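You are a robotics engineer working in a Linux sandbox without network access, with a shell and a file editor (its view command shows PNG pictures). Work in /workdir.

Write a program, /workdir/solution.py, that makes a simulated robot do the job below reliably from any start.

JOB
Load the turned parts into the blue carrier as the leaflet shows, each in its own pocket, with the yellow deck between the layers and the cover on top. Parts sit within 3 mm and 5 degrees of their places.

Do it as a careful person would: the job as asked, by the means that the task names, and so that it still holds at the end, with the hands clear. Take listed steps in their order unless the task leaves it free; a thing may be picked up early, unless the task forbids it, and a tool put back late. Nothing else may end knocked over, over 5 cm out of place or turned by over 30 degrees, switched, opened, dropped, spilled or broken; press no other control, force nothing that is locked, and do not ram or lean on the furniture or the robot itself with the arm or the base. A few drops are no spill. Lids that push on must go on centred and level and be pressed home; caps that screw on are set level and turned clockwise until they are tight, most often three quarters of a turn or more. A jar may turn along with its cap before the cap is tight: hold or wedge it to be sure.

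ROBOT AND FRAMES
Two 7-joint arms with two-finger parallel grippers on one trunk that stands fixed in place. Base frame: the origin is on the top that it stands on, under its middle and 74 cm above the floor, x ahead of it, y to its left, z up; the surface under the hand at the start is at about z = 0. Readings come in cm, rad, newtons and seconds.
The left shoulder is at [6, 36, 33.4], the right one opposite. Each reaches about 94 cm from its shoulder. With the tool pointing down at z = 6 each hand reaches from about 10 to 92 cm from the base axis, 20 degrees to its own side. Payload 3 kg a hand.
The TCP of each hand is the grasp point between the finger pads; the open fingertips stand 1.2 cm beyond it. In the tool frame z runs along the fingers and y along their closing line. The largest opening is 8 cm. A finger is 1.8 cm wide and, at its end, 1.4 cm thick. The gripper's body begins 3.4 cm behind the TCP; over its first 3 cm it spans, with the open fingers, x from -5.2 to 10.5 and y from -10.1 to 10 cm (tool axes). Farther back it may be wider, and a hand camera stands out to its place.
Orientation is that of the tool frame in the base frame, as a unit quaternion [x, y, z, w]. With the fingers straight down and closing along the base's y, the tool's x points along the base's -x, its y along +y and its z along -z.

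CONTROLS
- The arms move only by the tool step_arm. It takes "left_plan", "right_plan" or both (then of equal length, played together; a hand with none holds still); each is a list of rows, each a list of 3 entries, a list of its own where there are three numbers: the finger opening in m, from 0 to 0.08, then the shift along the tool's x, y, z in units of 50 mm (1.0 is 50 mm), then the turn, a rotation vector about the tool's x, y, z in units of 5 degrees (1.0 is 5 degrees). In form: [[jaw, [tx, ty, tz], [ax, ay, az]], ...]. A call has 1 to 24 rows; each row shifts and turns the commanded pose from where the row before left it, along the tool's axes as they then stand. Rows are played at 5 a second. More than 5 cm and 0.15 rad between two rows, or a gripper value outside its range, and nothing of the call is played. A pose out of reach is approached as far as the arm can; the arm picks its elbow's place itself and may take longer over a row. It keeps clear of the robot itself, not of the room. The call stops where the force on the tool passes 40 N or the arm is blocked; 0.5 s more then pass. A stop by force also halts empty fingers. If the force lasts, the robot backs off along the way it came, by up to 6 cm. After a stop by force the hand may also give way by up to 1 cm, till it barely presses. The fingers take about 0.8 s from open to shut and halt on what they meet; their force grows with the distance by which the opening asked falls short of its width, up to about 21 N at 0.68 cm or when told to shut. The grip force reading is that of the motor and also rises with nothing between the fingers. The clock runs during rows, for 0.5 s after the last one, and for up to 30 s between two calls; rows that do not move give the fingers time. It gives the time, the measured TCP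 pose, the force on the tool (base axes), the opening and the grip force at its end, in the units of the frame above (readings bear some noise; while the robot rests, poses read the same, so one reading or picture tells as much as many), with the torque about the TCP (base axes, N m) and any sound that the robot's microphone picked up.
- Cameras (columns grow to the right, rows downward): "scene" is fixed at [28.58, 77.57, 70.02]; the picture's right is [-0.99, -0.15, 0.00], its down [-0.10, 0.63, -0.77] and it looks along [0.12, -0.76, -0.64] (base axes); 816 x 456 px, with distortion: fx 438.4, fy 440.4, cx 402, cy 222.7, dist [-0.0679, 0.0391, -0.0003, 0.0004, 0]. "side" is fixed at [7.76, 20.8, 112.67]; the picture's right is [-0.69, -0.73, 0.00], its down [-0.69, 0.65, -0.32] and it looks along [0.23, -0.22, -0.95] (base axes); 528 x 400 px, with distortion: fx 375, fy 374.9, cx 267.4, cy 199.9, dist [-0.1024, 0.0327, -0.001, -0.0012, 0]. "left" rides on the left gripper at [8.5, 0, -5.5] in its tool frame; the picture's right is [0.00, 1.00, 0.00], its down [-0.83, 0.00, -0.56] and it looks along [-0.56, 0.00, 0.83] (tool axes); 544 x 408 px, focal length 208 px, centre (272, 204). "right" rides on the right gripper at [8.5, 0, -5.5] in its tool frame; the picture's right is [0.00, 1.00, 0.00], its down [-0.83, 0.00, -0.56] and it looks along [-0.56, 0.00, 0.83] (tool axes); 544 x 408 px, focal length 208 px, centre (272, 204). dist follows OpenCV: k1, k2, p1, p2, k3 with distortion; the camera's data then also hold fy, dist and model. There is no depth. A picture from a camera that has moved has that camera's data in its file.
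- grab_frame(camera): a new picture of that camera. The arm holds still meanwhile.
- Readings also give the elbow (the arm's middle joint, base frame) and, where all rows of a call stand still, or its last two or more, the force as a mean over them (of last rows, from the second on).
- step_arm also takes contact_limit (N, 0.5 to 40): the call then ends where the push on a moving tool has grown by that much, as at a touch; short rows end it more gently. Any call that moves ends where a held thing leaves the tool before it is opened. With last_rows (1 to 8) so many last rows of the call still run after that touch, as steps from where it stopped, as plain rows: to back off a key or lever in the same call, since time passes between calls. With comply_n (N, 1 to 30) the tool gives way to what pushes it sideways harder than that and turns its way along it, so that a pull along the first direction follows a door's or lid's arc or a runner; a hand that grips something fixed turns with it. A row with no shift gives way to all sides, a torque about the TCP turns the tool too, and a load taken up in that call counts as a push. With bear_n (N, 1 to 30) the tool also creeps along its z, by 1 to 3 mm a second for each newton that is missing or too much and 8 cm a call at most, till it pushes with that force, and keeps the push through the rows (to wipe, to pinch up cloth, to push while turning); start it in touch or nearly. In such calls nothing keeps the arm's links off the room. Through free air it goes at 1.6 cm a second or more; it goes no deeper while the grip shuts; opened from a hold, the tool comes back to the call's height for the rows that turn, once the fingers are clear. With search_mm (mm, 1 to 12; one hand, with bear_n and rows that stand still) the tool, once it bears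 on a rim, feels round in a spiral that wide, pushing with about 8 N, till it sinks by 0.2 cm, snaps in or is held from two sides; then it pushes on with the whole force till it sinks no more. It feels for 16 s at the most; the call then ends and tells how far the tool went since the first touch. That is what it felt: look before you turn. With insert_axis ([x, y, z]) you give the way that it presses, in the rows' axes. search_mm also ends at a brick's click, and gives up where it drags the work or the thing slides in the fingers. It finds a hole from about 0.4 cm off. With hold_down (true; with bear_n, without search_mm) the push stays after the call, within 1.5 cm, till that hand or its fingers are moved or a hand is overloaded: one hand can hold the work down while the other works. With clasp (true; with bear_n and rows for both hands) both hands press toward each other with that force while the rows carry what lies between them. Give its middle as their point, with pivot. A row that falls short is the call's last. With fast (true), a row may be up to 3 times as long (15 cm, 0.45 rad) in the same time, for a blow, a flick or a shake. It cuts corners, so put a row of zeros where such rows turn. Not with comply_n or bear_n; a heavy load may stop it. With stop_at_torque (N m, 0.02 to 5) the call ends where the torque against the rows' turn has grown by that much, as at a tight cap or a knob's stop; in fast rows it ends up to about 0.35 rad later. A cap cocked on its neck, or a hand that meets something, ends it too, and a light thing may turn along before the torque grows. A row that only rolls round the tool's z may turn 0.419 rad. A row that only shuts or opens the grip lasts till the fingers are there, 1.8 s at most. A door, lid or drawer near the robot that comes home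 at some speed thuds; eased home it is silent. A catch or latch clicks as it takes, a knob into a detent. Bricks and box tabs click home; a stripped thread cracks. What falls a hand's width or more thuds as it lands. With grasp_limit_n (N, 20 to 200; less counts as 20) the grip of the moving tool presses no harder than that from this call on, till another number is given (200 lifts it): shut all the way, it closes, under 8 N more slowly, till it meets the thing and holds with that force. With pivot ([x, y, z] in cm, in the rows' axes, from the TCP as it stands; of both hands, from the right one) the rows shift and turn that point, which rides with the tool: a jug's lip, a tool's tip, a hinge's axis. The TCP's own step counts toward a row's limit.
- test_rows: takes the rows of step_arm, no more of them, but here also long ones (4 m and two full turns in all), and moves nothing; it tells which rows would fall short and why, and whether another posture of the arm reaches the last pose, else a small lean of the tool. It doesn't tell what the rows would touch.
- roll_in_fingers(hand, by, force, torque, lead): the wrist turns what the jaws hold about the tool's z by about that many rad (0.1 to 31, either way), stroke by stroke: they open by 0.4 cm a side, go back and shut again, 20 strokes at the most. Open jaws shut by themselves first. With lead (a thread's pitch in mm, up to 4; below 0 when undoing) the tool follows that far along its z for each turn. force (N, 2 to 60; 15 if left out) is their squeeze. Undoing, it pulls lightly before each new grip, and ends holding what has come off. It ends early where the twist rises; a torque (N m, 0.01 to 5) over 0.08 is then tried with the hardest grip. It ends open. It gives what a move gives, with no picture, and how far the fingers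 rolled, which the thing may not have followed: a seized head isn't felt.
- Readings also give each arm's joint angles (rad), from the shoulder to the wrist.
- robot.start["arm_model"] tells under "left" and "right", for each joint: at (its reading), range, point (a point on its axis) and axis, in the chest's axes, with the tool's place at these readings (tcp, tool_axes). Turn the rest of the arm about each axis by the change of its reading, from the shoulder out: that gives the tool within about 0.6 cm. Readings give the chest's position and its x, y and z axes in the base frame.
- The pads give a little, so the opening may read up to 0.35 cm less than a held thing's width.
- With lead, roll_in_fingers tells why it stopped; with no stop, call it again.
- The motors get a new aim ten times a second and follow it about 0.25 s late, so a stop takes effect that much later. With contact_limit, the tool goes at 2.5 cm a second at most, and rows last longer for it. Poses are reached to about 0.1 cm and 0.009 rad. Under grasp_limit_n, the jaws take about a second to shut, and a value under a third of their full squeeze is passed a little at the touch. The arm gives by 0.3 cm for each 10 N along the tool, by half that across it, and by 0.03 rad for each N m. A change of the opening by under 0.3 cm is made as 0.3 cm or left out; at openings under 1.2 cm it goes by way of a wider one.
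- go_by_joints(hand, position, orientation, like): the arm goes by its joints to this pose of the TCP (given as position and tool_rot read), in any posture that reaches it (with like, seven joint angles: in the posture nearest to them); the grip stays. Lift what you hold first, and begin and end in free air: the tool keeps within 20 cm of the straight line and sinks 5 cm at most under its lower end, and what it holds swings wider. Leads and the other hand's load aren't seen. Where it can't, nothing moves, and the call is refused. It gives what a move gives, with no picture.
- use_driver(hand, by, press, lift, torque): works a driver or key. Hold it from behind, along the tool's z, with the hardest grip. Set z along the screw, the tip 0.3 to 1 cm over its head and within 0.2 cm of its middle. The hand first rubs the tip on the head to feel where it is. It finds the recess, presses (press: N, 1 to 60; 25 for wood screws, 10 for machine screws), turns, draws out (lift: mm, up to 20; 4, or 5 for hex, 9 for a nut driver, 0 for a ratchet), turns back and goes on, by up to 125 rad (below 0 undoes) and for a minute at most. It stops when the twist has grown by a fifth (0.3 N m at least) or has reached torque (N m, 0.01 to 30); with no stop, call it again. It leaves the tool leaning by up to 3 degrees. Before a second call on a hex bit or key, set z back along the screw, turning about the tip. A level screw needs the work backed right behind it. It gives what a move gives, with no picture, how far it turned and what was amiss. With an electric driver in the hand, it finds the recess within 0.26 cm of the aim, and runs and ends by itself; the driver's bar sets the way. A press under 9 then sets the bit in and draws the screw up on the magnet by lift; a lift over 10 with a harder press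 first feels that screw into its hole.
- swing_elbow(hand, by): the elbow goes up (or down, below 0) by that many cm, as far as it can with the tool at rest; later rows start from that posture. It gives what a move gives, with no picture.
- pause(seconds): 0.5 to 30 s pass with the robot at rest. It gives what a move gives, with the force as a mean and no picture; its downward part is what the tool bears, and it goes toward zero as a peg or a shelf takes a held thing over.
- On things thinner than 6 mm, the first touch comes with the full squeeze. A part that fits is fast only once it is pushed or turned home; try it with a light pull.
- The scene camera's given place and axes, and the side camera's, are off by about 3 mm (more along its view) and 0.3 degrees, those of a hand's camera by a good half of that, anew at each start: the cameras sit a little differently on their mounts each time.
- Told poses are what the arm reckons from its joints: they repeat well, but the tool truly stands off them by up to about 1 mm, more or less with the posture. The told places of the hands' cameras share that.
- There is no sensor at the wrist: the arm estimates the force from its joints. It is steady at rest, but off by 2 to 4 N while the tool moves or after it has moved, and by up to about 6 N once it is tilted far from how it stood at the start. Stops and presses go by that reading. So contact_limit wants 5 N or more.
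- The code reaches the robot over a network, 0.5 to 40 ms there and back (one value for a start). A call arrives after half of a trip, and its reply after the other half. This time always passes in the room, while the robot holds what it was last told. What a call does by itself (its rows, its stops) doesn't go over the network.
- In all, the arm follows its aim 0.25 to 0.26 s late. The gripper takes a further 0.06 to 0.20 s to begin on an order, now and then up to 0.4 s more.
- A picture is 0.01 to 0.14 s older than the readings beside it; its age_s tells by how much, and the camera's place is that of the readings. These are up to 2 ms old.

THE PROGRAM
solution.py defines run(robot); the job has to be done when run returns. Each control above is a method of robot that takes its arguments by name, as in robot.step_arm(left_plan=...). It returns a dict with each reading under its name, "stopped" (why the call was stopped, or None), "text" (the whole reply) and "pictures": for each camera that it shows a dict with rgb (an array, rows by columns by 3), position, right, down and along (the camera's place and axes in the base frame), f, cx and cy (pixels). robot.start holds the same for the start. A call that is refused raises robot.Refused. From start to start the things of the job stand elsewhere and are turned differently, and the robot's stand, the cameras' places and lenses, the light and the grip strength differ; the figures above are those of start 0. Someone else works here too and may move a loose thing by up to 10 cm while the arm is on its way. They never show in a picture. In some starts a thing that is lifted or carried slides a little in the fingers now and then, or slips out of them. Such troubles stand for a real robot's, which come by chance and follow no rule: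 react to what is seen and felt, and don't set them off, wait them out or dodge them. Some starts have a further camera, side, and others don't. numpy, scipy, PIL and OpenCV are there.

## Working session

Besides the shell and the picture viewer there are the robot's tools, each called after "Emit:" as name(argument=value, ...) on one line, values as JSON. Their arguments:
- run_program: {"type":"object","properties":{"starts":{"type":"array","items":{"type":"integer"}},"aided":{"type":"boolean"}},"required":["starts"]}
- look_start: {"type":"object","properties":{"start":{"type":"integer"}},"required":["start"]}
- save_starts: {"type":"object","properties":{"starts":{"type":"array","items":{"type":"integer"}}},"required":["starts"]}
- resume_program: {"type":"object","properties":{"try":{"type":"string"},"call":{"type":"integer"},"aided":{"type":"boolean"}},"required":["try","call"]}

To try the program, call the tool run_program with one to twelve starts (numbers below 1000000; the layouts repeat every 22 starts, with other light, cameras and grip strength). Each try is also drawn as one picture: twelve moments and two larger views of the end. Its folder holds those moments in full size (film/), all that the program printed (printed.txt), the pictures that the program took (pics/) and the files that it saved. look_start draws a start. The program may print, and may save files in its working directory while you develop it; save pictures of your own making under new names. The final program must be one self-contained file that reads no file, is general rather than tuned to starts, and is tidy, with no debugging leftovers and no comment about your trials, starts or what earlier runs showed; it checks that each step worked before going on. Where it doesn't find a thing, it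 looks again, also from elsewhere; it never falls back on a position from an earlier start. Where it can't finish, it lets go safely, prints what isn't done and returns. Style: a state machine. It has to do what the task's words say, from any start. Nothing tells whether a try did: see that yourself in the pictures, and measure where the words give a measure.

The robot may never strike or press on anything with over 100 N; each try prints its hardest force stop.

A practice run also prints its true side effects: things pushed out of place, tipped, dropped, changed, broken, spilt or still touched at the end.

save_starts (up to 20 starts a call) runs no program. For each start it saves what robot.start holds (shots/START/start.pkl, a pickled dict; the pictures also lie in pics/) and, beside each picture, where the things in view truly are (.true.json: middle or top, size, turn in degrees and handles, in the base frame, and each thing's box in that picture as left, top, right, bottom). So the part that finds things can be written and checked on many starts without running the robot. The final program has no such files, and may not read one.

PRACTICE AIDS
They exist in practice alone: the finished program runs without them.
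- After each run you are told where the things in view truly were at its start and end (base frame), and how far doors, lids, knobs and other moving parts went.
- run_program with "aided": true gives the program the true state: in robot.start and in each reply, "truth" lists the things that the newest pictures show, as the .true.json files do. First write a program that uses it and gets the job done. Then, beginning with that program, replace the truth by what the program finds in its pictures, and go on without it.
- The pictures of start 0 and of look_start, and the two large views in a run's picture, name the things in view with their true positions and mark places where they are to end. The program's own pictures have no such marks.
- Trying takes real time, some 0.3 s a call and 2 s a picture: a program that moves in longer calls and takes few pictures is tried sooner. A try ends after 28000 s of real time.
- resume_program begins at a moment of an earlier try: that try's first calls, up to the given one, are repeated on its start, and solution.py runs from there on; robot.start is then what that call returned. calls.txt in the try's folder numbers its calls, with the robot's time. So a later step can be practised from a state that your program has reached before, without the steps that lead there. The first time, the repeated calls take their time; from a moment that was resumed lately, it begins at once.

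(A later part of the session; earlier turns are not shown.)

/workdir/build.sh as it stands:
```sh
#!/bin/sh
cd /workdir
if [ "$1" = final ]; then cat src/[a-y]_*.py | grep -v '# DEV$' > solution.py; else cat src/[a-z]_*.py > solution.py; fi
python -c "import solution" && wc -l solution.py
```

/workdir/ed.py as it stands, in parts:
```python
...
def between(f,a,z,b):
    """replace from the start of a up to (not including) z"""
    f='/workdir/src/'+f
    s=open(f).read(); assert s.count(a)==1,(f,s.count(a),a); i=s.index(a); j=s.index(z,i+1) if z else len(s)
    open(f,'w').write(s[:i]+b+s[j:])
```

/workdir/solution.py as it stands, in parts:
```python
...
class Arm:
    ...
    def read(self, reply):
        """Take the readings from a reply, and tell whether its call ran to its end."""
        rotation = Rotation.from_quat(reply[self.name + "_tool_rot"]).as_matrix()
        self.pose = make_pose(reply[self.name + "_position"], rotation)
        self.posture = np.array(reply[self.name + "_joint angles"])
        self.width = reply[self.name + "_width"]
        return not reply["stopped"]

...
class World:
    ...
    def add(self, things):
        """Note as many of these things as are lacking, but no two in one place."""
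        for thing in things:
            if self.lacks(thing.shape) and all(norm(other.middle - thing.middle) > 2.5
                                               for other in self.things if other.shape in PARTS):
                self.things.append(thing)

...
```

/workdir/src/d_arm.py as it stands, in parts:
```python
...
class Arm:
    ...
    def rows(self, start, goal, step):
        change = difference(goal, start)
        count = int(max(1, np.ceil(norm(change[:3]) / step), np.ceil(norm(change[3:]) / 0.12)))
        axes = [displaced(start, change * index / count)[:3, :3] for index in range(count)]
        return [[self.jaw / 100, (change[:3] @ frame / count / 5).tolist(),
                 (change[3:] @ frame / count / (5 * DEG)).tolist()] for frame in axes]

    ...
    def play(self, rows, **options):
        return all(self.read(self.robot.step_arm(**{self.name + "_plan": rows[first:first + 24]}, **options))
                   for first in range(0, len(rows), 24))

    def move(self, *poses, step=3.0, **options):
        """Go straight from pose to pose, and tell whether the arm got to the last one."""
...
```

```bash
cd /workdir && cat src/g_job.py; cat src/z_dev.py
```

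```text
# --------------------------------------------------------------------------------------------
# The job
# --------------------------------------------------------------------------------------------

SURVEY_POSES = np.array([(60 * DEG, 40.0, 33.0, 30 * DEG),      # bearing, radius, height, pitch
                         (28 * DEG, 50.0, 33.0, 15 * DEG),
                         (-5 * DEG, 47.0, 33.0, 25 * DEG),
                         (-52 * DEG, 37.0, 33.0, 30 * DEG)])
SEATED_WITHIN = 0.25
MOST_SURVEYS = 4        # and steps, since a thing was last seated
MOST_STEPS = 90


class State(Enum):
    BEGIN = auto()
    SURVEY = auto()
    SEARCH = auto()
    CHOOSE = auto()
    APPROACH = auto()
    GRASP = auto()
    CARRY = auto()
    ALIGN = auto()
    INSERT = auto()
    RELEASE = auto()
    SET_DOWN = auto()
    LOST = auto()
    CHECK = auto()
    FINISH = auto()


class Job:
    """The state machine: each state has a method of its name, which returns the next state."""

    def __init__(self, robot):
        self.arms = [Arm(robot, "left"), Arm(robot, "right")]
        self.world = World(self.arms)
        self.planner = Planner(self.world)
        self.thing = None       # the thing that is being worked on
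        self.goal = None        # where the tool is to go next
        self.in_hand = None     # the thing's pose in the tool's frame while it is held
        self.grip_width = 0.0   # how far the fingers are open on it
        self.origin = None      # the pose that it was taken from
        self.doubt = None       # the place that is to be searched
        self.checked = 0        # how many layers were seen to be complete
        self.misses = 0         # how often the held thing has missed its seat
        self.surveys = 0

    def run(self):
        state, most_seated, steps = State.BEGIN, 0, 0
        while state is not State.FINISH and steps < MOST_STEPS:
            state = getattr(self, state.name.lower())()
            steps += 1
            seated = sum(bool(thing.seat) for thing in self.world.things)
            if seated > most_seated:
                most_seated, steps, self.surveys = seated, 0, 0
        self.finish()

    # Helpers ---------------------------------------------------------------------------------

    def load(self, arm):
        """What an arm holds, with its pose brought up to date."""
        if self.in_hand is None or arm is not self.arm:
            return None
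        self.thing.pose = arm.pose @ self.in_hand
        return self.thing

    def still_held(self):
        return abs(self.arm.width - self.grip_width + 0.1) < 0.45

    def rise(self, arm, height=TRAVEL_HEIGHT):
        return arm.pose[2, 3] > height - 0.5 or arm.move(at_height(arm.aim, height))

    def swing(self, arm, pose, posture=None):
        """Rise, and go to a pose over the things. Tells whether the arm got there."""
        if posture is None:
            posture = arm.chain.solve(pose)[0][0]
        self.rise(arm)
        return all(arm.swing(*leg) for leg in self.planner.route(arm, pose, posture, self.load(arm)))

    def park(self, arm):
        return norm(difference(arm.pose, arm.parking)) < 1.0 or self.swing(arm, arm.parking)

    def travel(self, arm, pose, posture=None):
        """Swing an arm to a pose, once the other one is out of its way."""
        return self.park(self.world.other(arm)) and self.swing(arm, pose, posture)

    def give_up_goal(self, then):
        """Back off from a goal that could not be reached, so that another one is tried."""
        if self.in_hand is not None and not self.still_held():
            return State.LOST
        self.planner.failed.append(self.goal)
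        self.rise(self.arm)
        if self.planner.failures(self.goal) > 2:
            self.park(self.arm)
        return then

    def search_at(self, place):
        self.doubt = place
        return State.SEARCH

    def look_round(self, place):
        """Take stock round a place, seen from three sides."""
        arm = min(self.arms, key=lambda arm: abs(norm((place - arm.foot)[:2]) - 42) - 15 * (arm is self.arm))
        self.rise(arm)
        arm.set_jaw(8.0)
        self.arm, views = arm, []
        for angle in heading(place - arm.foot) + np.array([-70, 180, 70]) * DEG:
            goal = self.planner.viewpoint(arm, place, 14 * turn(angle * Z) @ X)
            if goal and self.travel(arm, goal.tool, goal.posture):
                views.append(arm.look())
        self.world.take_stock(views, (place[:2] - 26, place[:2] + 26))

    def look_at_load(self):
        """Take a view and note how the held thing lies in the fingers. Gives None if it is gone."""
        view = self.arm.look()
        if not self.still_held():
            return None
        self.thing.pose = find_held(self.load(self.arm), view)
        self.in_hand = inverse(view.tool) @ self.thing.pose
        return view

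    def seated_tool(self):
        """The tool's pose at which the held thing is in its seat, with the least turn from now."""
        seat = self.world.seat_pose(self.goal.target)
        held = inverse(seat) @ self.arm.aim @ self.in_hand
        yaw = heading(held[:3, 0])
        if self.thing.shape not in PARTS:
            yaw -= wrap(yaw, np.pi)
        return seat @ spin(yaw) @ inverse(self.in_hand)

    def aside(self, distance):
        """A shift that lets the camera see past a held plate."""
        return distance * unit(np.cross(self.goal.tool[:3, 1], Z)) * (self.thing.shape not in PARTS)

    def missed(self):
        """Back off from the seat, to try once more or else to take the thing anew."""
        if not self.still_held():
            return State.LOST
        self.misses += 1
        self.arm.feel(at_height(self.arm.aim, TRAVEL_HEIGHT), force=25.0)
        return State.CARRY if self.misses < 3 else State.SET_DOWN

    def let_go(self, gap):
        self.load(self.arm)
        self.in_hand = None
        self.arm.set_jaw(self.arm.width + gap)
        self.arm.move(shifted(self.arm.aim, 3 * Z), step=1.0)
        self.rise(self.arm)

    # States ----------------------------------------------------------------------------------

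    def begin(self):
        """Bring both hands up and back."""
        for arm in self.arms:
            self.rise(arm, 33.0)
            offset = (arm.pose[:3, 3] - arm.foot) * [1, 1, 0]
            arm.move(shifted(arm.aim, -max(0.0, norm(offset) - 45) * unit(offset)), step=4.5)
        return State.SURVEY

    def survey(self):
        """Look over the whole table with both hands, each time from other places."""
        if self.surveys == MOST_SURVEYS:
            return State.FINISH
        change = np.array([12 * DEG, -4.0, 0, 0]) * (0, 1, -1, 0.5)[self.surveys]
        self.surveys += 1
        views = []
        for arm in (self.arm, self.world.other(self.arm)):
            self.rise(arm)
            arm.set_jaw(8.0)
            own = [arm.look() for pose in SURVEY_POSES + change if self.travel(arm, arm.posed(*pose))]
            arm.calibrate(own)
            views += own
        self.world.take_stock(views, WHOLE_AREA)
        if not self.world.gauge():
            return State.SURVEY
        if not len(self.world.open_table):
            self.world.map_clutter(views)
        fallen = [thing for thing in self.world.things if thing.fallen]
        return self.search_at(fallen[0].place) if fallen else State.CHOOSE

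    def search(self):
        """Look closely at a place where something is not as it should be."""
        self.look_round(self.doubt)
        astray = any(map(self.world.lacks, (*PARTS, DECK, COVER)))
        return State.SURVEY if astray and not self.surveys else State.CHOOSE

    def choose(self):
        """Pick the next thing: a fallen one, or one for the lowest open layer, or one in the way."""
        world, planner = self.world, self.planner
        self.checked = min(self.checked, world.full_layers())
        if self.checked < world.full_layers():
            return State.CHECK
        seats = world.open_seats()
        if not seats:
            return State.FINISH
        fallen = [thing for thing in world.things if thing.fallen]
        wanted = world.loose([seat.shape for seat in seats])
        neighbours = [part for part in world.loose(PARTS)
                      if any(norm(part.place - thing.place) < 16 for thing in wanted)]
        goals = [planner.next_grasp(things, world.other(self.arm))
                 for things in (fallen, planner.hemmed_in(), wanted)]
        self.goal = (min(filter(None, goals), key=lambda goal: planner.failures(goal) // 2, default=None)
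                     or planner.next_grasp(neighbours))
        if not self.goal:
            return State.SURVEY
        self.arm, self.thing, self.misses = self.goal.arm, self.goal.target, 0
        return State.APPROACH

    def approach(self):
        """Go over the thing and see whether it is still there."""
        arm, thing, goal = self.arm, self.thing, self.goal
        arm.set_jaw(goal.opening)
        if not self.travel(arm, goal.hover, goal.posture):
            return self.give_up_goal(State.CHOOSE)
        planned = thing.pose
        if not self.world.track(thing, arm.look(), lenient=self.planner.failures(goal) > 0):
            return self.give_up_goal(self.search_at(thing.place))
        change = difference(thing.pose, planned) * [1, 1, 0, 0, 0, thing.shape not in PARTS]
        goal.tool = displaced(goal.tool, change)
        return State.GRASP if norm(change) < 1.0 else State.CHOOSE

    def grasp(self):
        """Go down round the thing, see that it is between the fingers, grip it and lift it."""
        arm, thing, goal = self.arm, self.thing, self.goal
        closing = goal.tool[:3, 1]
        if not arm.move(shifted(goal.tool, 5 * unit(Z - closing[2] * closing))):
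            return self.give_up_goal(State.CHOOSE)
        if not arm.feel(goal.tool):
            return self.give_up_goal(self.search_at(thing.place))
        view = arm.look()
        if not thing.fallen and view.steepness(apply(thing.pose, 2 * thing.shape.middle)) > 0.3:
            fit = self.world.measure(thing, view, LEVEL if thing.shape in PARTS else ON_TABLE)
            if fit.good and norm(difference(fit.pose, thing.pose)) < 0.5:
                thing.pose = displaced(thing.pose, difference(fit.pose, thing.pose) / 2)
            elif not self.planner.failures(goal):
                return self.give_up_goal(State.APPROACH)
        self.grip_width, self.origin = goal.opening - APPROACH_GAP, thing.pose
        arm.set_jaw(0.0)
        if thing.shape is SPIGOT and not thing.fallen and abs(arm.width - 2 * SPIGOT.radius) < 0.3:
            thing.pose, thing.fallen, self.grip_width = thing.pose @ SPIGOT.upturn, True, 2 * SPIGOT.radius
        if not self.still_held():
            arm.set_jaw(goal.opening)
            return self.give_up_goal(self.search_at(thing.place))
        self.in_hand = inverse(arm.pose) @ thing.pose
        if thing.shape in (SPACER, BUSH):
            self.in_hand = min(self.in_hand, self.in_hand @ thing.shape.upturn,
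                               key=lambda pose: pitch_to_erect(pose[:3, 2])[1])
        self.in_hand[1, 3] -= apply(self.in_hand, thing.shape.middle)[1]
        if arm.move(shifted(arm.aim, 2 * Z), step=0.7):
            self.rise(arm, TRAVEL_HEIGHT + 6 * (thing.fallen and thing.shape not in PARTS))
        if not self.still_held():
            return State.LOST
        return State.SET_DOWN if thing.lies else State.CARRY

    def carry(self):
        """Take the held thing over a seat, and see where the carrier is now."""
        arm, world = self.arm, self.world
        self.goal = self.planner.seating(arm, self.thing, self.in_hand)
        if not self.goal:
            return State.SET_DOWN
        if not self.travel(arm, shifted(self.goal.hover, self.aside(6.0)), self.goal.posture):
            return self.give_up_goal(self.missed())
        view = self.look_at_load()
        if not view:
            return State.LOST
        gauge = world.gauge()
        planned = gauge.place
        if not world.track(gauge, view):
            return self.give_up_goal(self.missed())
        return State.ALIGN if norm(gauge.place - planned) < 1.0 else State.CARRY

    def align(self):
        """Lower the thing to just above its seat, and measure both once more from close by."""
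        arm, gauge = self.arm, self.world.gauge()
        above = (self.goal.target.depth + 1.2) * Z + self.aside(3.0)
        if not arm.feel(shifted(self.seated_tool(), above)):
            return self.missed()
        view = self.look_at_load()
        if not view:
            return State.LOST
        fit = self.world.measure(gauge, view)
        if fit.good:
            self.world.put(gauge, fit.pose)
        return self.missed() if fit.telling and fit.share < 0.3 else State.INSERT

    def insert(self):
        """Feel the thing down into its seat; if it bears on the rim, feel round for the way in."""
        arm, home = self.arm, self.seated_tool()
        for height, step in ((self.goal.target.depth + 0.3, 0.5), (0.3, 0.3), (-0.4, 0.15)):
            if not arm.feel(shifted(home, height * Z), step=step):
                break
        if self.still_held() and arm.pose[2, 3] - home[2, 3] > SEATED_WITHIN:
            arm.feel_round()
        seated = self.still_held() and arm.pose[2, 3] - home[2, 3] < SEATED_WITHIN
        return State.RELEASE if seated else self.missed()

    def release(self):
        """Let go, and see that the thing stays in its seat."""
        world, thing, seat = self.world, self.thing, self.goal.target
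        self.let_go(RELEASE_GAP)
        view = self.arm.look()
        thing.seat, thing.fallen = seat, False
        world.put(thing, world.seat_pose(seat))
        if thing.shape in PARTS:
            world.track(world.gauge(), view)
        return State.CHOOSE if world.check_seat(seat, [view]) else self.search_at(thing.place)

    def set_down(self):
        """Stand the held thing on a free spot, to take it anew from there."""
        arm, thing = self.arm, self.load(self.arm)
        self.goal = self.planner.setting_down(arm, thing, self.in_hand, self.origin)
        if not self.goal:
            return State.FINISH
        if not self.travel(arm, self.goal.hover, self.goal.posture):
            return self.give_up_goal(State.SET_DOWN)
        if not arm.feel(shifted(self.goal.tool, 2.5 * Z)):
            return self.give_up_goal(State.SET_DOWN)
        arm.feel(shifted(self.goal.tool, -0.5 * Z), force=7.0, step=0.3)
        if not self.still_held():
            return State.LOST
        self.let_go(APPROACH_GAP)
        thing.pose = make_pose(thing.place * [1, 1, 0]) @ spin(heading(thing.pose[:3, 0]))
        thing.fallen = False
        if not self.world.track(thing, arm.look(), lenient=False):
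            return self.search_at(thing.place)
        return self.search_at(self.world.gauge().place) if self.misses else State.CHOOSE

    def lost(self):
        """The thing has slipped. If it still hangs in the fingers, lower it; then look for it."""
        arm = self.arm
        arm.set_jaw(0.0)
        if arm.width > 1.0:
            arm.feel(at_height(arm.aim, 2.0))
        self.let_go(RELEASE_GAP)
        self.world.things.remove(self.thing)
        return self.search_at(at_height(arm.pose, 3.0)[:3, 3])

    def check(self):
        """See that all of a layer is in place, before anything covers it."""
        self.look_round(self.world.gauge().place + 3 * Z)
        self.checked = min(self.checked + 1, self.world.full_layers())
        return State.CHOOSE

    def finish(self):
        """Put down what is still held, take the hands away, and tell how the job stands."""
        if self.in_hand is not None:
            self.arm.feel(at_height(self.arm.aim, 2.0))
            self.let_go(RELEASE_GAP)
        for arm in self.arms:
            self.park(arm)
        if self.checked == len(LAYERS):
            print("The carrier is loaded and covered.")
        else:
            missing = [seat.shape.name for layer in LAYERS for seat in layer if not self.world.occupant(seat)]
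            print("Not done. Not seen in the carrier:", ", ".join(missing))


def run(robot):
    Job(robot).run()


# ---- development hooks
import pickle, time, traceback, os
np.set_printoptions(precision=2, suppress=True, linewidth=200)
_SH={'blue carrier base':BASE,'yellow middle deck':DECK,'blue carrier cover':COVER,'large turned spacer':SPACER,'bored bush':BUSH,'stepped spigot':SPIGOT}
class _Stop(Exception): pass
class _Spy:
    def __init__(s,r,log): s.r=r; s.start=r.start; s.Refused=r.Refused; s.calls=[]; s.log=log; s.clock=0; s.truth=[]; s.n=0; s.pics=0; s.old={}
    def __getattr__(s,n):
        def f(**k):
            t0=time.time()
            try: r=getattr(s.r,n)(**k)
            except s.Refused as e: s.calls.append((n,k,str(e))); s.log('   REFUSED',n,str(e)[:300]); raise
            s.n+=1; s.old[n]=s.old.get(n,0)+time.time()-t0
            c={a:b for a,b in r.items() if a!='pictures'}
            c['pictures']={a:{**b,'rgb':cv2.imencode('.png',np.asarray(b['rgb']))[1]} for a,b in (r.get('pictures') or {}).items()}
            s.calls.append((n,k,c)); s.clock=r.get('clock',s.clock)
            if n=='grab_frame':
                s.truth=r.get('truth') or []; s.pics+=1
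            if r.get('stopped') and n!='grab_frame': s.log('   stop',n,[a for a in k if 'plan' not in a and n=='step_arm'],str(r['stopped'])[:110])
            if 'search_mm' in k or 'bear_n' in k: s.log('   bear:',r['text'].split('\n')[0][:330])
            return r
        return f
def _hook(robot,log):
    spy=_Spy(robot,log); job=Job(spy); rng=np.random.default_rng(int(np.asarray(robot.start['pictures']['scene']['rgb']).sum()))
    def terr(shape,pose):
        c=[t for t in spy.truth if _SH.get(t['name']) is shape]
        if not c: return ''
        h=max(s[:,2].max() for s in shape.solids); p=apply(pose,h/2*Z)
        t=min(c,key=lambda t:norm(p-t['centre']))
        return f"true-err {p-t['centre']} tilt {t['tilt']}"
    m=World.measure
    def measure(w,thing,views,*a):
        f=m(w,thing,views,*a)
        if job.now not in('survey','search','check'):
            d=difference(f.pose,thing.pose); log('   fit#%d'%spy.pics,thing.shape.name,f.shown,f.count,'%.2f'%f.share,'' if f.good else 'BAD','d',d[:3],d[3:]/DEG,terr(thing.shape,f.pose))
        return f
    World.measure=measure
    ts=World.take_stock; job.stock=[]; seats=[s for l in LAYERS for s in l]
    def take(w,views,area):
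        job.stock.append((job.now,list(range(spy.pics-len(views)+1,spy.pics+1)),area,[(t.shape.name,t.pose,seats.index(t.seat) if t.seat else None,t.fallen) for t in w.things])); ts(w,views,area)
    World.take_stock=take
    global find_held
    fh=find_held
    def find_held(thing,view):
        p=fh(thing,view); d=difference(p,thing.pose); log('   held#%d'%spy.pics,thing.shape.name,'d',d[:3],d[3:]/DEG,terr(thing.shape,p)); return p
    for arm in job.arms:
        def mk(arm,name):
            g=getattr(arm,name)
            def w(goal,*a,**k):
                ok=g(goal,*a,**k); d=difference(arm.pose,goal)
                if name=='feel' or not ok or norm(d[:3])>.3: log('   '+name,arm.name,goal[:3,3],ok,'miss',d[:3],d[3:]/DEG,'w',arm.width,'F',spy.calls[-1][2][arm.name+'_contact_force'] if isinstance(spy.calls[-1][2],dict) else '')
                return ok
            setattr(arm,name,w)
        mk(arm,'feel'); mk(arm,'swing')
    for st in State:
        def mk(name):
            g=getattr(job,name,None)
            def w():
                job.now=name; t=time.process_time(); t0=t; log(name.upper(),'t=%.0f'%spy.clock,'call',spy.n,'pic',spy.pics)
                r=g()
                if DEV_DROPS and name=='grasp' and r is State.CARRY:
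                    job.ng=getattr(job,'ng',0)+1; plate=job.thing.shape not in PARTS; job.dropmode=None
                    if (getattr(job,'np_',0)<1 if plate else getattr(job,'nd',0)<3) and rng.random()<(0.25 if plate else 0.17): job.np_=getattr(job,'np_',0)+plate; job.dropmode='grasp' if rng.random()<(0.7 if plate else 0.45) else 'carry'
                if DEV_DROPS and name==getattr(job,'dropmode',None) and r in(State.CARRY,State.ALIGN):
                    a=job.arm; job.nd=getattr(job,'nd',0)+1; job.dropmode=None; d=spin(rng.uniform(0,7))[:3,0]
                    if job.thing.shape in PARTS and name=='grasp': a.move(a.aim@make_pose(rotation=turn(rng.uniform(25,50)*DEG*Y*(1 if a.aim[2,0]<.3 else -1))))
                    elif name=='carry': a.move(shifted(a.aim,rng.uniform(-3,3,3)*[1,1,0]))
                    a.jaw=min(a.width+1.5,8); a.move(shifted(a.aim,3*d),step=1.0); log('   DROP',job.thing.shape.name,a.pose[:3,3]); r=State.LOST
                if name in('survey','search','check'):
                    for t in job.world.things:
                        if t.fallen: log('   fallen',t.shape.name,t.place,t.pose[:3,2],terr(t.shape,t.pose))
                    log('  ',len(job.world.things),' '.join(f"{t.shape.name}{'*' if t.seat else ''}({t.place[0]:.1f},{t.place[1]:.1f}{',tilt%.0f'%(tilt(t.pose)/DEG) if tilt(t.pose)>.1 else ''})" for t in job.world.things))
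                if name in('choose','carry') and r in(State.APPROACH,State.ALIGN):
                    G=job.goal; log('  >',job.arm.name,job.thing.shape.name,G.tool[:3,3],'yaw %.0f pitch %.0f cost %.1f'%(heading(G.tool[:3,1])/DEG-90,np.arcsin(G.tool[2,0])/DEG,G.cost),np.array(G.gaps),G.posture,'cpu %.1f'%(time.process_time()-t))
                if name=='grasp' and job.in_hand is not None: log('   width',job.arm.width,'in_hand',job.in_hand[:3,3])
                if name=='align' and r is State.INSERT and spy.truth:
                    def te(t):
                        c=[u for u in spy.truth if _SH.get(u['name']) is t.shape]
                        p=apply(t.pose,max(s[:,2].max() for s in t.shape.solids)/2*Z)
                        return min((p-u['centre'] for u in c),key=norm,default=np.full(3,np.nan))
                    y=job.arm.pose[:3,1]; F=np.array([np.cross(y,-Z),y,Z])
                    log('   bias',job.arm.name,job.thing.shape.name,'%.0f'%(np.arcsin(job.arm.pose[2,0])/DEG),*np.round(np.r_[F@te(job.thing),F@te(job.world.gauge())],2))
                job.hist=getattr(job,'hist',[])+[name]
                if job.hist[-45:].count('release')==0 and len(job.hist)>45: raise _Stop()
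                if spy.clock>DEV_CLOCK or job.surveys>DEV_SURVEYS: raise _Stop()
                return r
            if g: setattr(job,name,w)
        mk(st.name.lower())
    return spy,job
def run(robot):
    out=open('log.txt','w')
    def log(*a): print(*a,file=out,flush=True)
    spy,job=_hook(robot,log); t=time.time()
    try: job.run()
    except _Stop: print('DEV STOP')
    except Exception: log(traceback.format_exc()); print(traceback.format_exc()[-600:])
    print('clock %.0f real %.0f cpu %.0f calls %d pics %d surveys %d'%(spy.clock,time.time()-t,time.process_time(),spy.n,spy.pics,job.surveys))
    print({a:int(b) for a,b in spy.old.items()},time.strftime('%H:%M:%S'))
    pickle.dump(job.stock,open('stock.pkl','wb'))
    pickle.dump(({a:b for a,b in robot.start.items() if a!='pictures'},spy.calls),open('rec.pkl','wb'))
DEV_DROPS=False; DEV_CLOCK=1900; DEV_SURVEYS=4
```

```bash
cd /workdir && export OMP_NUM_THREADS=1 OPENBLAS_NUM_THREADS=1; ls runs | tail -12; cat tlc.sh; sh tlc.sh 019_start175 019_start171 019_start168; python moves.py 019
```

```text
018_start175
018_start176
019_start161
019_start168
019_start169
019_start170
019_start171
019_start173
019_start174
019_start175
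019_start176
019_start177
for s in "$@"; do python tl.py $s 0 9000 ${N:-3000} | sed -E 's/\{(...)[a-z]* \[[^]]*\] \[[^]]*\] te \[[^]]*\] tilt ([0-9]+)\}/{\1 t\2}/g; s/>[lr]...-?[0-9]+ rel/./g; s/@[0-9]+//g; s/ \[[^]]*\]//' | tr -d '\n' | sed 's/==/\n==/g'; done; echo

== 019_start175 SURVEY#0:15 . . . . SEARCH#28:15 >rspa35 set . >lspa55 set . CHECK#47:15 . CHECK#55:15 . . . . . . CHECK#88:15 . CHECK#96:15
== 019_start171 SURVEY#0:15 . . . . . >rspa20 set >lspa-0 set . CHECK#44:15 . CHECK#52:15 . . . . >rbus45 set >rbus-28 set . >rspi55 set . CHECK#94:15 >rcov-12 badAL rel CHECK#102:15
== 019_start168 SURVEY#0:15 . . . . . >lspa35 set . CHECK#41:15 . CHECK#49:15 . . . . . >rspi55 set . CHECK#85:15 . CHECK#93:15
169 spacer g4 [16. 20.]->[21. 28.] r17 slips [4]
174 spacer g9 [ 26. -64.]->[ 24. -70.] r39 slips []
176 spacer g5 [13. 19.]->[ 4. 19.] r17 spacer g7 [13. 19.]->[11. 14.] r22 slips []
177 slips [1]
```

View /workdir/start0/pics/000_scene.png

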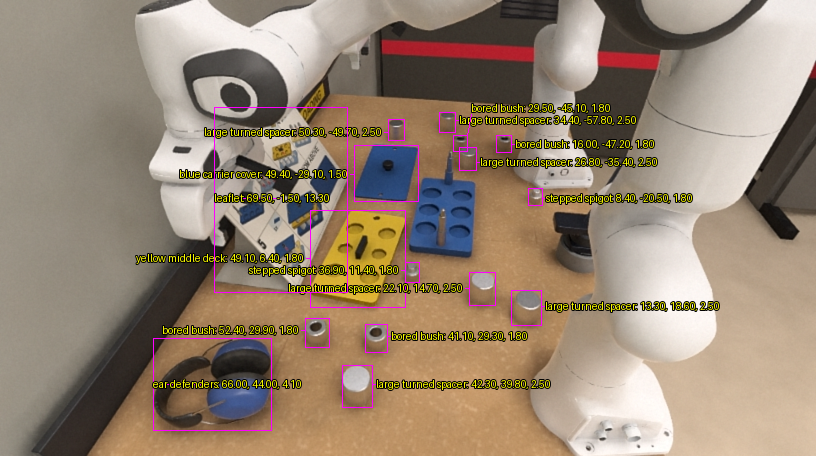

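```bash
cd /workdir && ls runs/019_start171; grep -n "cover" runs/019_start171/log.txt | tail -22 | cut -c1-260; echo; tail -40 runs/019_start171/log.txt | cut -c1-220
```

```text
calls.txt
film
film.png
log.txt
pics
printed.txt
rec.pkl
solution.py
stock.pkl
3:   15 cover(49.5,-36.3) deck(48.9,-3.2) carrier(31.6,-20.1) spacer(28.4,-63.6) spigot(14.4,-45.2) bush(15.9,19.5) spacer(41.7,-62.4) spacer(29.2,-44.6) bush(14.7,-50.8) spacer(24.2,11.2) bush(22.1,-56.2) spacer(20.8,-0.4) bush(30.0,0.4) spigot(20.7,-7.2) spa
183:   15 cover(49.5,-36.3) deck(48.9,-3.2) carrier(31.4,-20.0) spacer*(35.5,-12.8) spigot(14.4,-45.2) bush(15.9,19.5) spacer*(35.4,-27.2) spacer*(27.4,-27.2) bush(14.7,-50.8) spacer*(27.5,-12.8) bush(22.1,-56.2) spacer*(35.4,-20.0) bush(30.0,0.4) spigot(20.7,
210:   15 cover(49.5,-36.3) deck*(31.5,-20.1) carrier(31.5,-20.1) spacer*(35.5,-12.9) spigot(14.4,-45.2) bush(15.9,19.5) spacer*(35.5,-27.3) spacer*(27.5,-27.3) bush(14.7,-50.8) spacer*(27.5,-12.9) bush(22.1,-56.2) spacer*(35.5,-20.1) bush(30.0,0.4) spigot(20.
401:   15 cover(49.5,-36.3) deck*(31.5,-20.2) carrier(31.5,-20.2) spacer*(35.5,-13.0) spigot*(27.5,-20.2) bush*(35.5,-13.0) spacer*(35.5,-27.4) spacer*(27.5,-27.4) bush*(27.5,-27.4) spacer*(27.5,-13.0) bush*(35.5,-27.4) spacer*(35.5,-20.2) bush*(27.5,-13.0) sp
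403:  > right cover [ 49.45 -36.3    2.36] yaw 4 pitch -12 cost 7.1 [0.61 3.93] [-0.07 -0.15  0.07  2.74  0.07  0.34 -0.13] cpu 0.5
405:   fit#98 cover 151 151 1.00  d [-0.04 -0.03  0.01] [-0.01 -0.05 -0.01] true-err [ 0.01 -0.03 -0.01] tilt 0
408:   fit#99 cover 102 102 1.00  d [-0.07  0.06  0.01] [-0.05 -0.1  -0.02] true-err [-0.06  0.03 -0.  ] tilt 0
411:   held#100 cover d [ 0.09 -0.14 -0.01] [-0.04 -0.33 -0.  ] true-err [ 0.1  -0.11 -0.06] tilt 0
413:  > right cover [ 31.44 -20.2   12.82] yaw -180 pitch -12 cost 4.7 [ 1.55 12.9 ] [ 0.52 -0.43 -0.    2.89  0.13  0.86 -2.72] cpu 0.2
416:   held#101 cover d [ 0.14 -0.03 -0.02] [0.06 1.02 0.12] true-err [ 0.24 -0.14 -0.07] tilt 0
418:   bias right cover -12 0.24 0.14 -0.07 0.08 0.17 -0.07
425:   fit#102 cover 117 117 1.00  d [-0.06  0.02  0.  ] [-0.02  0.06 -0.05] true-err [ 0.21 -0.15 -0.07] tilt 0
428:   15 cover*(31.5,-20.0) deck*(31.5,-20.0) carrier(31.5,-20.0) spacer*(35.5,-12.8) spigot*(27.5,-20.0) bush*(35.5,-12.8) spacer*(35.5,-27.2) spacer*(27.5,-27.2) bush*(27.5,-27.2) spacer*(27.5,-12.8) bush*(35.5,-27.2) spacer*(35.5,-20.0) bush*(27.5,-12.8) s

INSERT t=711 call 477 pic 93
   feel right [ 27.49 -20.02  11.74] True miss [-0.03 -0.02 -0.04] [ 0.02 -0.22 -0.04] w 1.89 F [0.9, 0.7, 1.4]
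   feel right [ 27.49 -20.02  10.84] True miss [ 0.03 -0.01  0.04] [-0.34  0.1   0.01] w 1.89 F [2.2, 0.2, -0.9]
   stop step_arm ['contact_limit'] stopped in row 5 (right hand): the force on the tool changed by as much as was asked; the commanded pose now l
   feel right [ 27.49 -20.02  10.14] False miss [ 0.06 -0.01  0.43] [-0.24 -0.01 -0.12] w 1.89 F [1.1, -1.0, 1.4]
RELEASE t=715 call 480 pic 93
   fit#94 deck 80 79 0.99  d [-0.01 -0.01  0.01] [-0.01 -0.01  0.04] true-err [-0.03 -0.04 -0.01] tilt 0
   fit#94 spigot 34 34 1.00  d [-0.1   0.01  0.  ] [-0.  0. -0.] true-err [-0.03 -0.02 -0.02] tilt 0
CHOOSE t=719 call 485 pic 94
CHECK t=719 call 485 pic 94
   15 cover(49.5,-36.3) deck*(31.5,-20.2) carrier(31.5,-20.2) spacer*(35.5,-13.0) spigot*(27.5,-20.2) bush*(35.5,-13.0) spacer*(35.5,-27.4) spacer*(27.5,-27.4) bush*(27.5,-27.4) spacer*(27.5,-13.0) bush*(35.5,-27.4) spac
CHOOSE t=730 call 495 pic 97
  > right cover [ 49.45 -36.3    2.36] yaw 4 pitch -12 cost 7.1 [0.61 3.93] [-0.07 -0.15  0.07  2.74  0.07  0.34 -0.13] cpu 0.5
APPROACH t=730 call 495 pic 97
   fit#98 cover 151 151 1.00  d [-0.04 -0.03  0.01] [-0.01 -0.05 -0.01] true-err [ 0.01 -0.03 -0.01] tilt 0
GRASP t=735 call 499 pic 98
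   feel right [ 49.42 -36.33   2.36] True miss [-0.02  0.04 -0.06] [-0.16 -0.05  0.01] w 4.96 F [-1.0, -0.3, -0.5]
   fit#99 cover 102 102 1.00  d [-0.07  0.06  0.01] [-0.05 -0.1  -0.02] true-err [-0.06  0.03 -0.  ] tilt 0
   width 3.17 in_hand [0.5  0.   2.26]
CARRY t=744 call 506 pic 99
   held#100 cover d [ 0.09 -0.14 -0.01] [-0.04 -0.33 -0.  ] true-err [ 0.1  -0.11 -0.06] tilt 0
   fit#100 deck 22 21 0.95  d [ 0.11  0.03 -0.08] [0.03 0.01 0.03] true-err [ 0.08 -0.17 -0.07] tilt 0
  > right cover [ 31.44 -20.2   12.82] yaw -180 pitch -12 cost 4.7 [ 1.55 12.9 ] [ 0.52 -0.43 -0.    2.89  0.13  0.86 -2.72] cpu 0.2
ALIGN t=750 call 510 pic 100
   feel right [ 28.46 -20.03  15.66] True miss [ 0.03 -0.04  0.  ] [ 0.25 -0.2   0.15] w 3.17 F [-2.1, -0.5, -1.8]
   held#101 cover d [ 0.14 -0.03 -0.02] [0.06 1.02 0.12] true-err [ 0.24 -0.14 -0.07] tilt 0
   fit#101 deck 11 10 0.91 BAD d [-0.03 -0.    0.04] [ 0.   -0.01 -0.06] true-err [ 0.05 -0.17 -0.03] tilt 0
   bias right cover -12 0.24 0.14 -0.07 0.08 0.17 -0.07
INSERT t=754 call 513 pic 101
   feel right [ 31.28 -20.    14.77] True miss [ 0.07 -0.03 -0.09] [0.31 0.13 0.27] w 3.17 F [-1.1, 0.9, -3.9]
   feel right [ 31.28 -20.    13.07] True miss [ 0.06 -0.03  0.  ] [-0.08  0.13 -0.15] w 3.17 F [0.0, 0.0, -0.8]
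   stop step_arm ['contact_limit'] stopped in row 5 (right hand): the force on the tool changed by as much as was asked; the commanded pose now l
   feel right [ 31.28 -20.    12.37] False miss [-0.    0.01  0.46] [-0.06  0.13  0.08] w 3.17 F [2.3, -1.0, -0.9]
RELEASE t=759 call 516 pic 101
   fit#102 cover 117 117 1.00  d [-0.06  0.02  0.  ] [-0.02  0.06 -0.05] true-err [ 0.21 -0.15 -0.07] tilt 0
CHOOSE t=763 call 521 pic 102
CHECK t=763 call 521 pic 102
   15 cover*(31.5,-20.0) deck*(31.5,-20.0) carrier(31.5,-20.0) spacer*(35.5,-12.8) spigot*(27.5,-20.0) bush*(35.5,-12.8) spacer*(35.5,-27.2) spacer*(27.5,-27.2) bush*(27.5,-27.2) spacer*(27.5,-12.8) bush*(35.5,-27.2) spa
CHOOSE t=776 call 531 pic 105
FINISH t=776 call 531 pic 105
```

```bash
cd /workdir && grep -n "fit#.*\(carrier\|deck\)" runs/019_start175/log.txt | cut -c1-170; grep -n "bear" runs/019_*/log.txt | cut -c1-250
```

```text
14:   fit#11 carrier 127 127 1.00  d [ 0.03  0.13 -0.03] [-0.01 -0.03  0.01] true-err [-0.08 -0.04 -0.02] tilt 0
19:   fit#12 carrier 111 106 0.95  d [-0.02 -0.04 -0.08] [ 0.04 -0.05  0.  ] true-err [-0.1  -0.09 -0.1 ] tilt 0
27:   fit#13 carrier 122 118 0.97  d [0.03 0.04 0.02] [-0.01  0.03 -0.  ] true-err [-0.07 -0.05 -0.08] tilt 0
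39:   fit#16 carrier 154 151 0.98  d [0.06 0.   0.03] [0.02 0.02 0.01] true-err [-0.01 -0.05 -0.04] tilt 0
44:   fit#17 carrier 99 95 0.96  d [ 0.02  0.02 -0.01] [ 0.03 -0.07 -0.01] true-err [ 0.   -0.04 -0.05] tilt 0
52:   fit#18 carrier 181 174 0.96  d [-0.34  0.13  0.01] [0.04 0.05 0.05] true-err [-0.04 -0.01 -0.05] tilt 0
64:   fit#21 carrier 137 134 0.98  d [-0.09  0.17 -0.  ] [-0.05  0.04 -0.  ] true-err [-0.12  0.17 -0.05] tilt 0
69:   fit#22 carrier 68 62 0.91  d [0.02 0.   0.04] [0.   0.06 0.07] true-err [-0.1   0.17 -0.01] tilt 0
78:   fit#23 carrier 136 135 0.99  d [-0.02  0.   -0.02] [ 0.    0.03 -0.04] true-err [-0.12  0.17 -0.03] tilt 0
90:   fit#26 carrier 74 74 1.00  d [ 0.07 -0.2  -0.01] [-0.   -0.01  0.1 ] true-err [-0.05 -0.03 -0.04] tilt 0
95:   fit#27 carrier 52 51 0.98  d [-0.05 -0.02 -0.07] [ 0.   -0.04 -0.04] true-err [-0.1  -0.05 -0.11] tilt 0
103:   fit#28 carrier 105 102 0.97  d [ 0.05 -0.02  0.05] [-0.03  0.01 -0.04] true-err [-0.05 -0.06 -0.07] tilt 0
131:   fit#37 carrier 53 53 1.00  d [-0.05  0.08 -0.01] [ 0.    0.01 -0.2 ] true-err [-0.04  0.18  0.01] tilt 0
136:   fit#38 carrier 38 37 0.97  d [ 0.06 -0.02 -0.06] [ 0.09  0.01 -0.13] true-err [ 0.02  0.16 -0.05] tilt 0
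145:   fit#39 carrier 97 97 1.00  d [-0.08 -0.    0.03] [-0.   -0.    0.16] true-err [-0.06  0.16 -0.02] tilt 0
171:   fit#45 carrier 82 82 1.00  d [-0.15 -0.18 -0.01] [-0.01  0.   -0.02] true-err [-0.21 -0.02 -0.03] tilt 0
176:   fit#46 carrier 68 68 1.00  d [-0.    0.03 -0.01] [-0.    0.01 -0.03] true-err [-0.21  0.02 -0.04] tilt 0
183:   fit#47 carrier 98 97 0.99  d [ 0.02 -0.02  0.03] [-0.08  0.01  0.04] true-err [-0.19  0.01 -0.01] tilt 0
191:   fit#51 deck 264 261 0.99  d [-0.06  0.22 -0.07] [-0.07 -0.02 -0.11] true-err [-0.09 -0.12 -0.01] tilt 0
194:   fit#52 deck 177 163 0.92  d [-0.01  0.04 -0.01] [-0.11  0.12 -0.1 ] true-err [-0.1  -0.07 -0.02] tilt 0
198:   fit#53 carrier 67 67 1.00  d [-0.07 -0.15 -0.05] [-0.01 -0.02  0.01] true-err [-0.08 -0.03 -0.07] tilt 0
203:   fit#54 carrier 69 69 1.00  d [ 0.01 -0.01 -0.03] [ 0.   -0.01  0.06] true-err [-0.07 -0.04 -0.1 ] tilt 0
211:   fit#55 deck 228 218 0.96  d [ 0.01 -0.02  0.05] [-0.2  -0.13 -0.06] true-err [-0.06 -0.06 -0.05] tilt 0
225:   fit#61 deck 128 123 0.96  d [-0.05 -0.17 -0.12] [ 0.16 -0.08 -0.2 ] true-err [ 0.03 -0.11 -0.04] tilt 0
230:   fit#62 deck 97 91 0.94  d [0.01 0.05 0.03] [ 0.   -0.11  0.07] true-err [ 0.04 -0.06 -0.01] tilt 0
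238:   fit#63 deck 136 131 0.96  d [-0.11 -0.   -0.03] [0.06 0.03 0.02] true-err [ 0.03 -0.07 -0.04] tilt 0
250:   fit#66 deck 181 164 0.91  d [-0.08  0.03 -0.03] [-0.22  0.04  0.11] true-err [-0.05 -0.03 -0.08] tilt 0
255:   fit#67 deck 109 90 0.83  d [-0.    0.    0.03] [-0.09  0.17 -0.04] true-err [-0.05 -0.02 -0.04] tilt 0
263:   fit#68 deck 211 197 0.93  d [-0.    0.02 -0.02] [-0.06 -0.08  0.  ] true-err [-0.06 -0.   -0.06] tilt 0
275:   fit#71 deck 103 95 0.92  d [0.06 0.02 0.01] [0.07 0.01 0.13] true-err [ 0.    0.01 -0.05] tilt 0
280:   fit#72 deck 52 48 0.92  d [ 0.03 -0.07 -0.06] [0.03 0.11 0.01] true-err [ 0.04 -0.06 -0.11] tilt 0
288:   fit#73 deck 83 78 0.94  d [0.05 0.13 0.03] [-0.03  0.07 -0.37] true-err [-0.01 -0.03 -0.08] tilt 0
300:   fit#76 deck 173 170 0.98  d [-0.07 -0.07  0.03] [ 0.01 -0.03  0.12] true-err [-0.08 -0.1  -0.05] tilt 0
305:   fit#77 deck 114 111 0.97  d [ 0.02 -0.02  0.02] [ 0.03  0.02 -0.12] true-err [-0.05 -0.12 -0.03] tilt 0
313:   fit#78 deck 169 168 0.99  d [-0.02 -0.03 -0.02] [-0.05 -0.03  0.14] true-err [-0.07 -0.04 -0.05] tilt 0
324:   fit#81 deck 98 95 0.97  d [0.01 0.25 0.  ] [0.06 0.03 0.03] true-err [-0.06  0.2  -0.04] tilt 0
329:   fit#82 deck 61 53 0.87  d [ 0.   -0.01 -0.01] [ 0.08 -0.03  0.04] true-err [-0.06  0.18 -0.05] tilt 0
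337:   fit#83 deck 88 85 0.97  d [-0.02 -0.01 -0.01] [ 0.   -0.02 -0.09] true-err [-0.08  0.17 -0.07] tilt 0
348:   fit#86 deck 92 88 0.96  d [-0.01 -0.2  -0.01] [-0.03 -0.03  0.07] true-err [-0.09 -0.03 -0.08] tilt 0
353:   fit#87 deck 41 36 0.88  d [ 0.01  0.05 -0.01] [ 0.08  0.02 -0.18] true-err [-0.09  0.02 -0.09] tilt 0
361:   fit#88 deck 73 69 0.95  d [ 0.05 -0.02 -0.  ] [-0.02 -0.05  0.11] true-err [-0.04 -0.01 -0.09] tilt 0
376:   fit#94 deck 32 30 0.94  d [ 0.   -0.06 -0.04] [-0.01 -0.01 -0.22] true-err [ 0.11  0.04 -0.08] tilt 0
381:   fit#95 deck 74 73 0.99  d [-0.1  0.   0. ] [-0.02 -0.    0.07] true-err [ 0.01  0.05 -0.08] tilt 0
runs/019_start168/log.txt:75:   stop step_arm ['bear_n', 'search_mm', 'insert_axis'] stopped in row 2 (left hand): it sank and bears again, or is held from two sides; the commanded pose is now th
runs/019_start168/log.txt:76:   bear: clock: 153.0
runs/019_start169/log.txt:25:   stop step_arm ['bear_n', 'search_mm', 'insert_axis'] stopped in row 2 (left hand): it sank and bears again, or is held from two sides; the commanded pose is now th
runs/019_start169/log.txt:26:   bear: clock: 81.6
runs/019_start169/log.txt:166:   stop step_arm ['bear_n', 'search_mm', 'insert_axis'] stopped in row 2 (left hand): it sank and bears again, or is held from two sides; the commanded pose is now th
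runs/019_start169/log.txt:167:   bear: clock: 362.5
runs/019_start169/log.txt:388:   stop step_arm ['bear_n', 'search_mm', 'insert_axis'] stopped in row 2 (right hand): it sank and bears again, or is held from two sides; the commanded pose is now t
runs/019_start169/log.txt:389:   bear: clock: 721.8
runs/019_start171/log.txt:99:   bear: clock: 206.7
runs/019_start174/log.txt:200:   stop step_arm ['bear_n', 'search_mm', 'insert_axis'] stopped in row 2 (right hand): it sank and bears again, or is held from two sides; the commanded pose is now t
runs/019_start174/log.txt:201:   bear: clock: 400.1
runs/019_start175/log.txt:50:   bear: clock: 131.6
runs/019_start175/log.txt:75:   stop step_arm ['bear_n', 'search_mm', 'insert_axis'] stopped in row 2 (right hand): it sank and bears again, or is held from two sides; the commanded pose is now t
runs/019_start175/log.txt:76:   bear: clock: 174.9
runs/019_start175/log.txt:142:   stop step_arm ['bear_n', 'search_mm', 'insert_axis'] stopped in row 2 (right hand): it sank and bears again, or is held from two sides; the commanded pose is now t
runs/019_start175/log.txt:143:   bear: clock: 303.7
runs/019_start175/log.txt:236:   bear: clock: 512.9
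runs/019_start175/log.txt:286:   bear: clock: 595.5
```

```bash
cd /workdir && cat ed.py; ./build.sh final; awk 'length>110{print FILENAME": "FNR": "length}' solution.py; awk 'length>100' solution.py | wc -l; python -m pyflakes solution.py; python -m pycodestyle --max-line-length=110 solution.py | head; grep -n "DEV\|\.log\|\.note\|tried\|gaps" solution.py; python - <<'E'
import ast,collections
src=open('/workdir/solution.py').read(); t=ast.parse(src)
defs=set(); uses=collections.Counter()
for n in ast.walk(t):
    if isinstance(n,(ast.FunctionDef,ast.ClassDef)): defs.add(n.name)
    if isinstance(n,ast.Name):
        if isinstance(n.ctx,ast.Store): defs.add(n.id)
        else: uses[n.id]+=1
    if isinstance(n,ast.Attribute):
        if isinstance(n.ctx,ast.Store): defs.add(n.attr)
        else: uses[n.attr]+=1
    if isinstance(n,ast.alias): defs.add(n.asname or n.name)
    if isinstance(n,ast.arg): defs.add(n.arg)
print([d for d in defs if not uses[d]])
E
```

```text
def sub(f,a,b):
    f='/workdir/src/'+f
    s=open(f).read(); assert s.count(a)==1,(f,s.count(a),a); open(f,'w').write(s.replace(a,b))
def between(f,a,z,b):
    """replace from the start of a up to (not including) z"""
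    f='/workdir/src/'+f
    s=open(f).read(); assert s.count(a)==1,(f,s.count(a),a); i=s.index(a); j=s.index(z,i+1) if z else len(s)
    open(f,'w').write(s[:i]+b+s[j:])
1789 solution.py
43
464:        return np.log(red / blue), np.log(green / np.sqrt(red * blue)), np.maximum(red, blue)
1423:            gaps = [clearance(tool, boxes, obstacles) for tool in arm.chain.forward(way)[0]]
1424:            if min(gaps) >= max(wanted, LEAST_CLEARANCE):
1426:            costs.append(np.mean([tightness(gap) ** 2 for gap in gaps]))
1518:        """Back off from a goal that could not be reached, so that another one is tried."""
['begin', 'approach', 'lost', 'choose', 'align', 'search', 'survey', 'set_down', '_', 'carry', '__init__', 'check', '_eye', 'release']
python3.13: No module named pyflakes
python3.13: No module named pycodestyle
```

```bash
cd /workdir && python - <<'E'
from ed import *
between('d_arm.py','    def play(self, rows, **options):','    def move(self','''    def play(self, rows, **options):
        """Play rows, and tell whether all of them ran."""
        plans = ({self.name + "_plan": rows[first:first + 24]} for first in range(0, len(rows), 24))
        try:
            return all(self.read(self.robot.step_arm(**plan, **options)) for plan in plans)
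        except self.robot.Refused:
            return False

''')
E
./build.sh final; cp solution.py tmp/final_v1.py
```

```text
1793 solution.py
```

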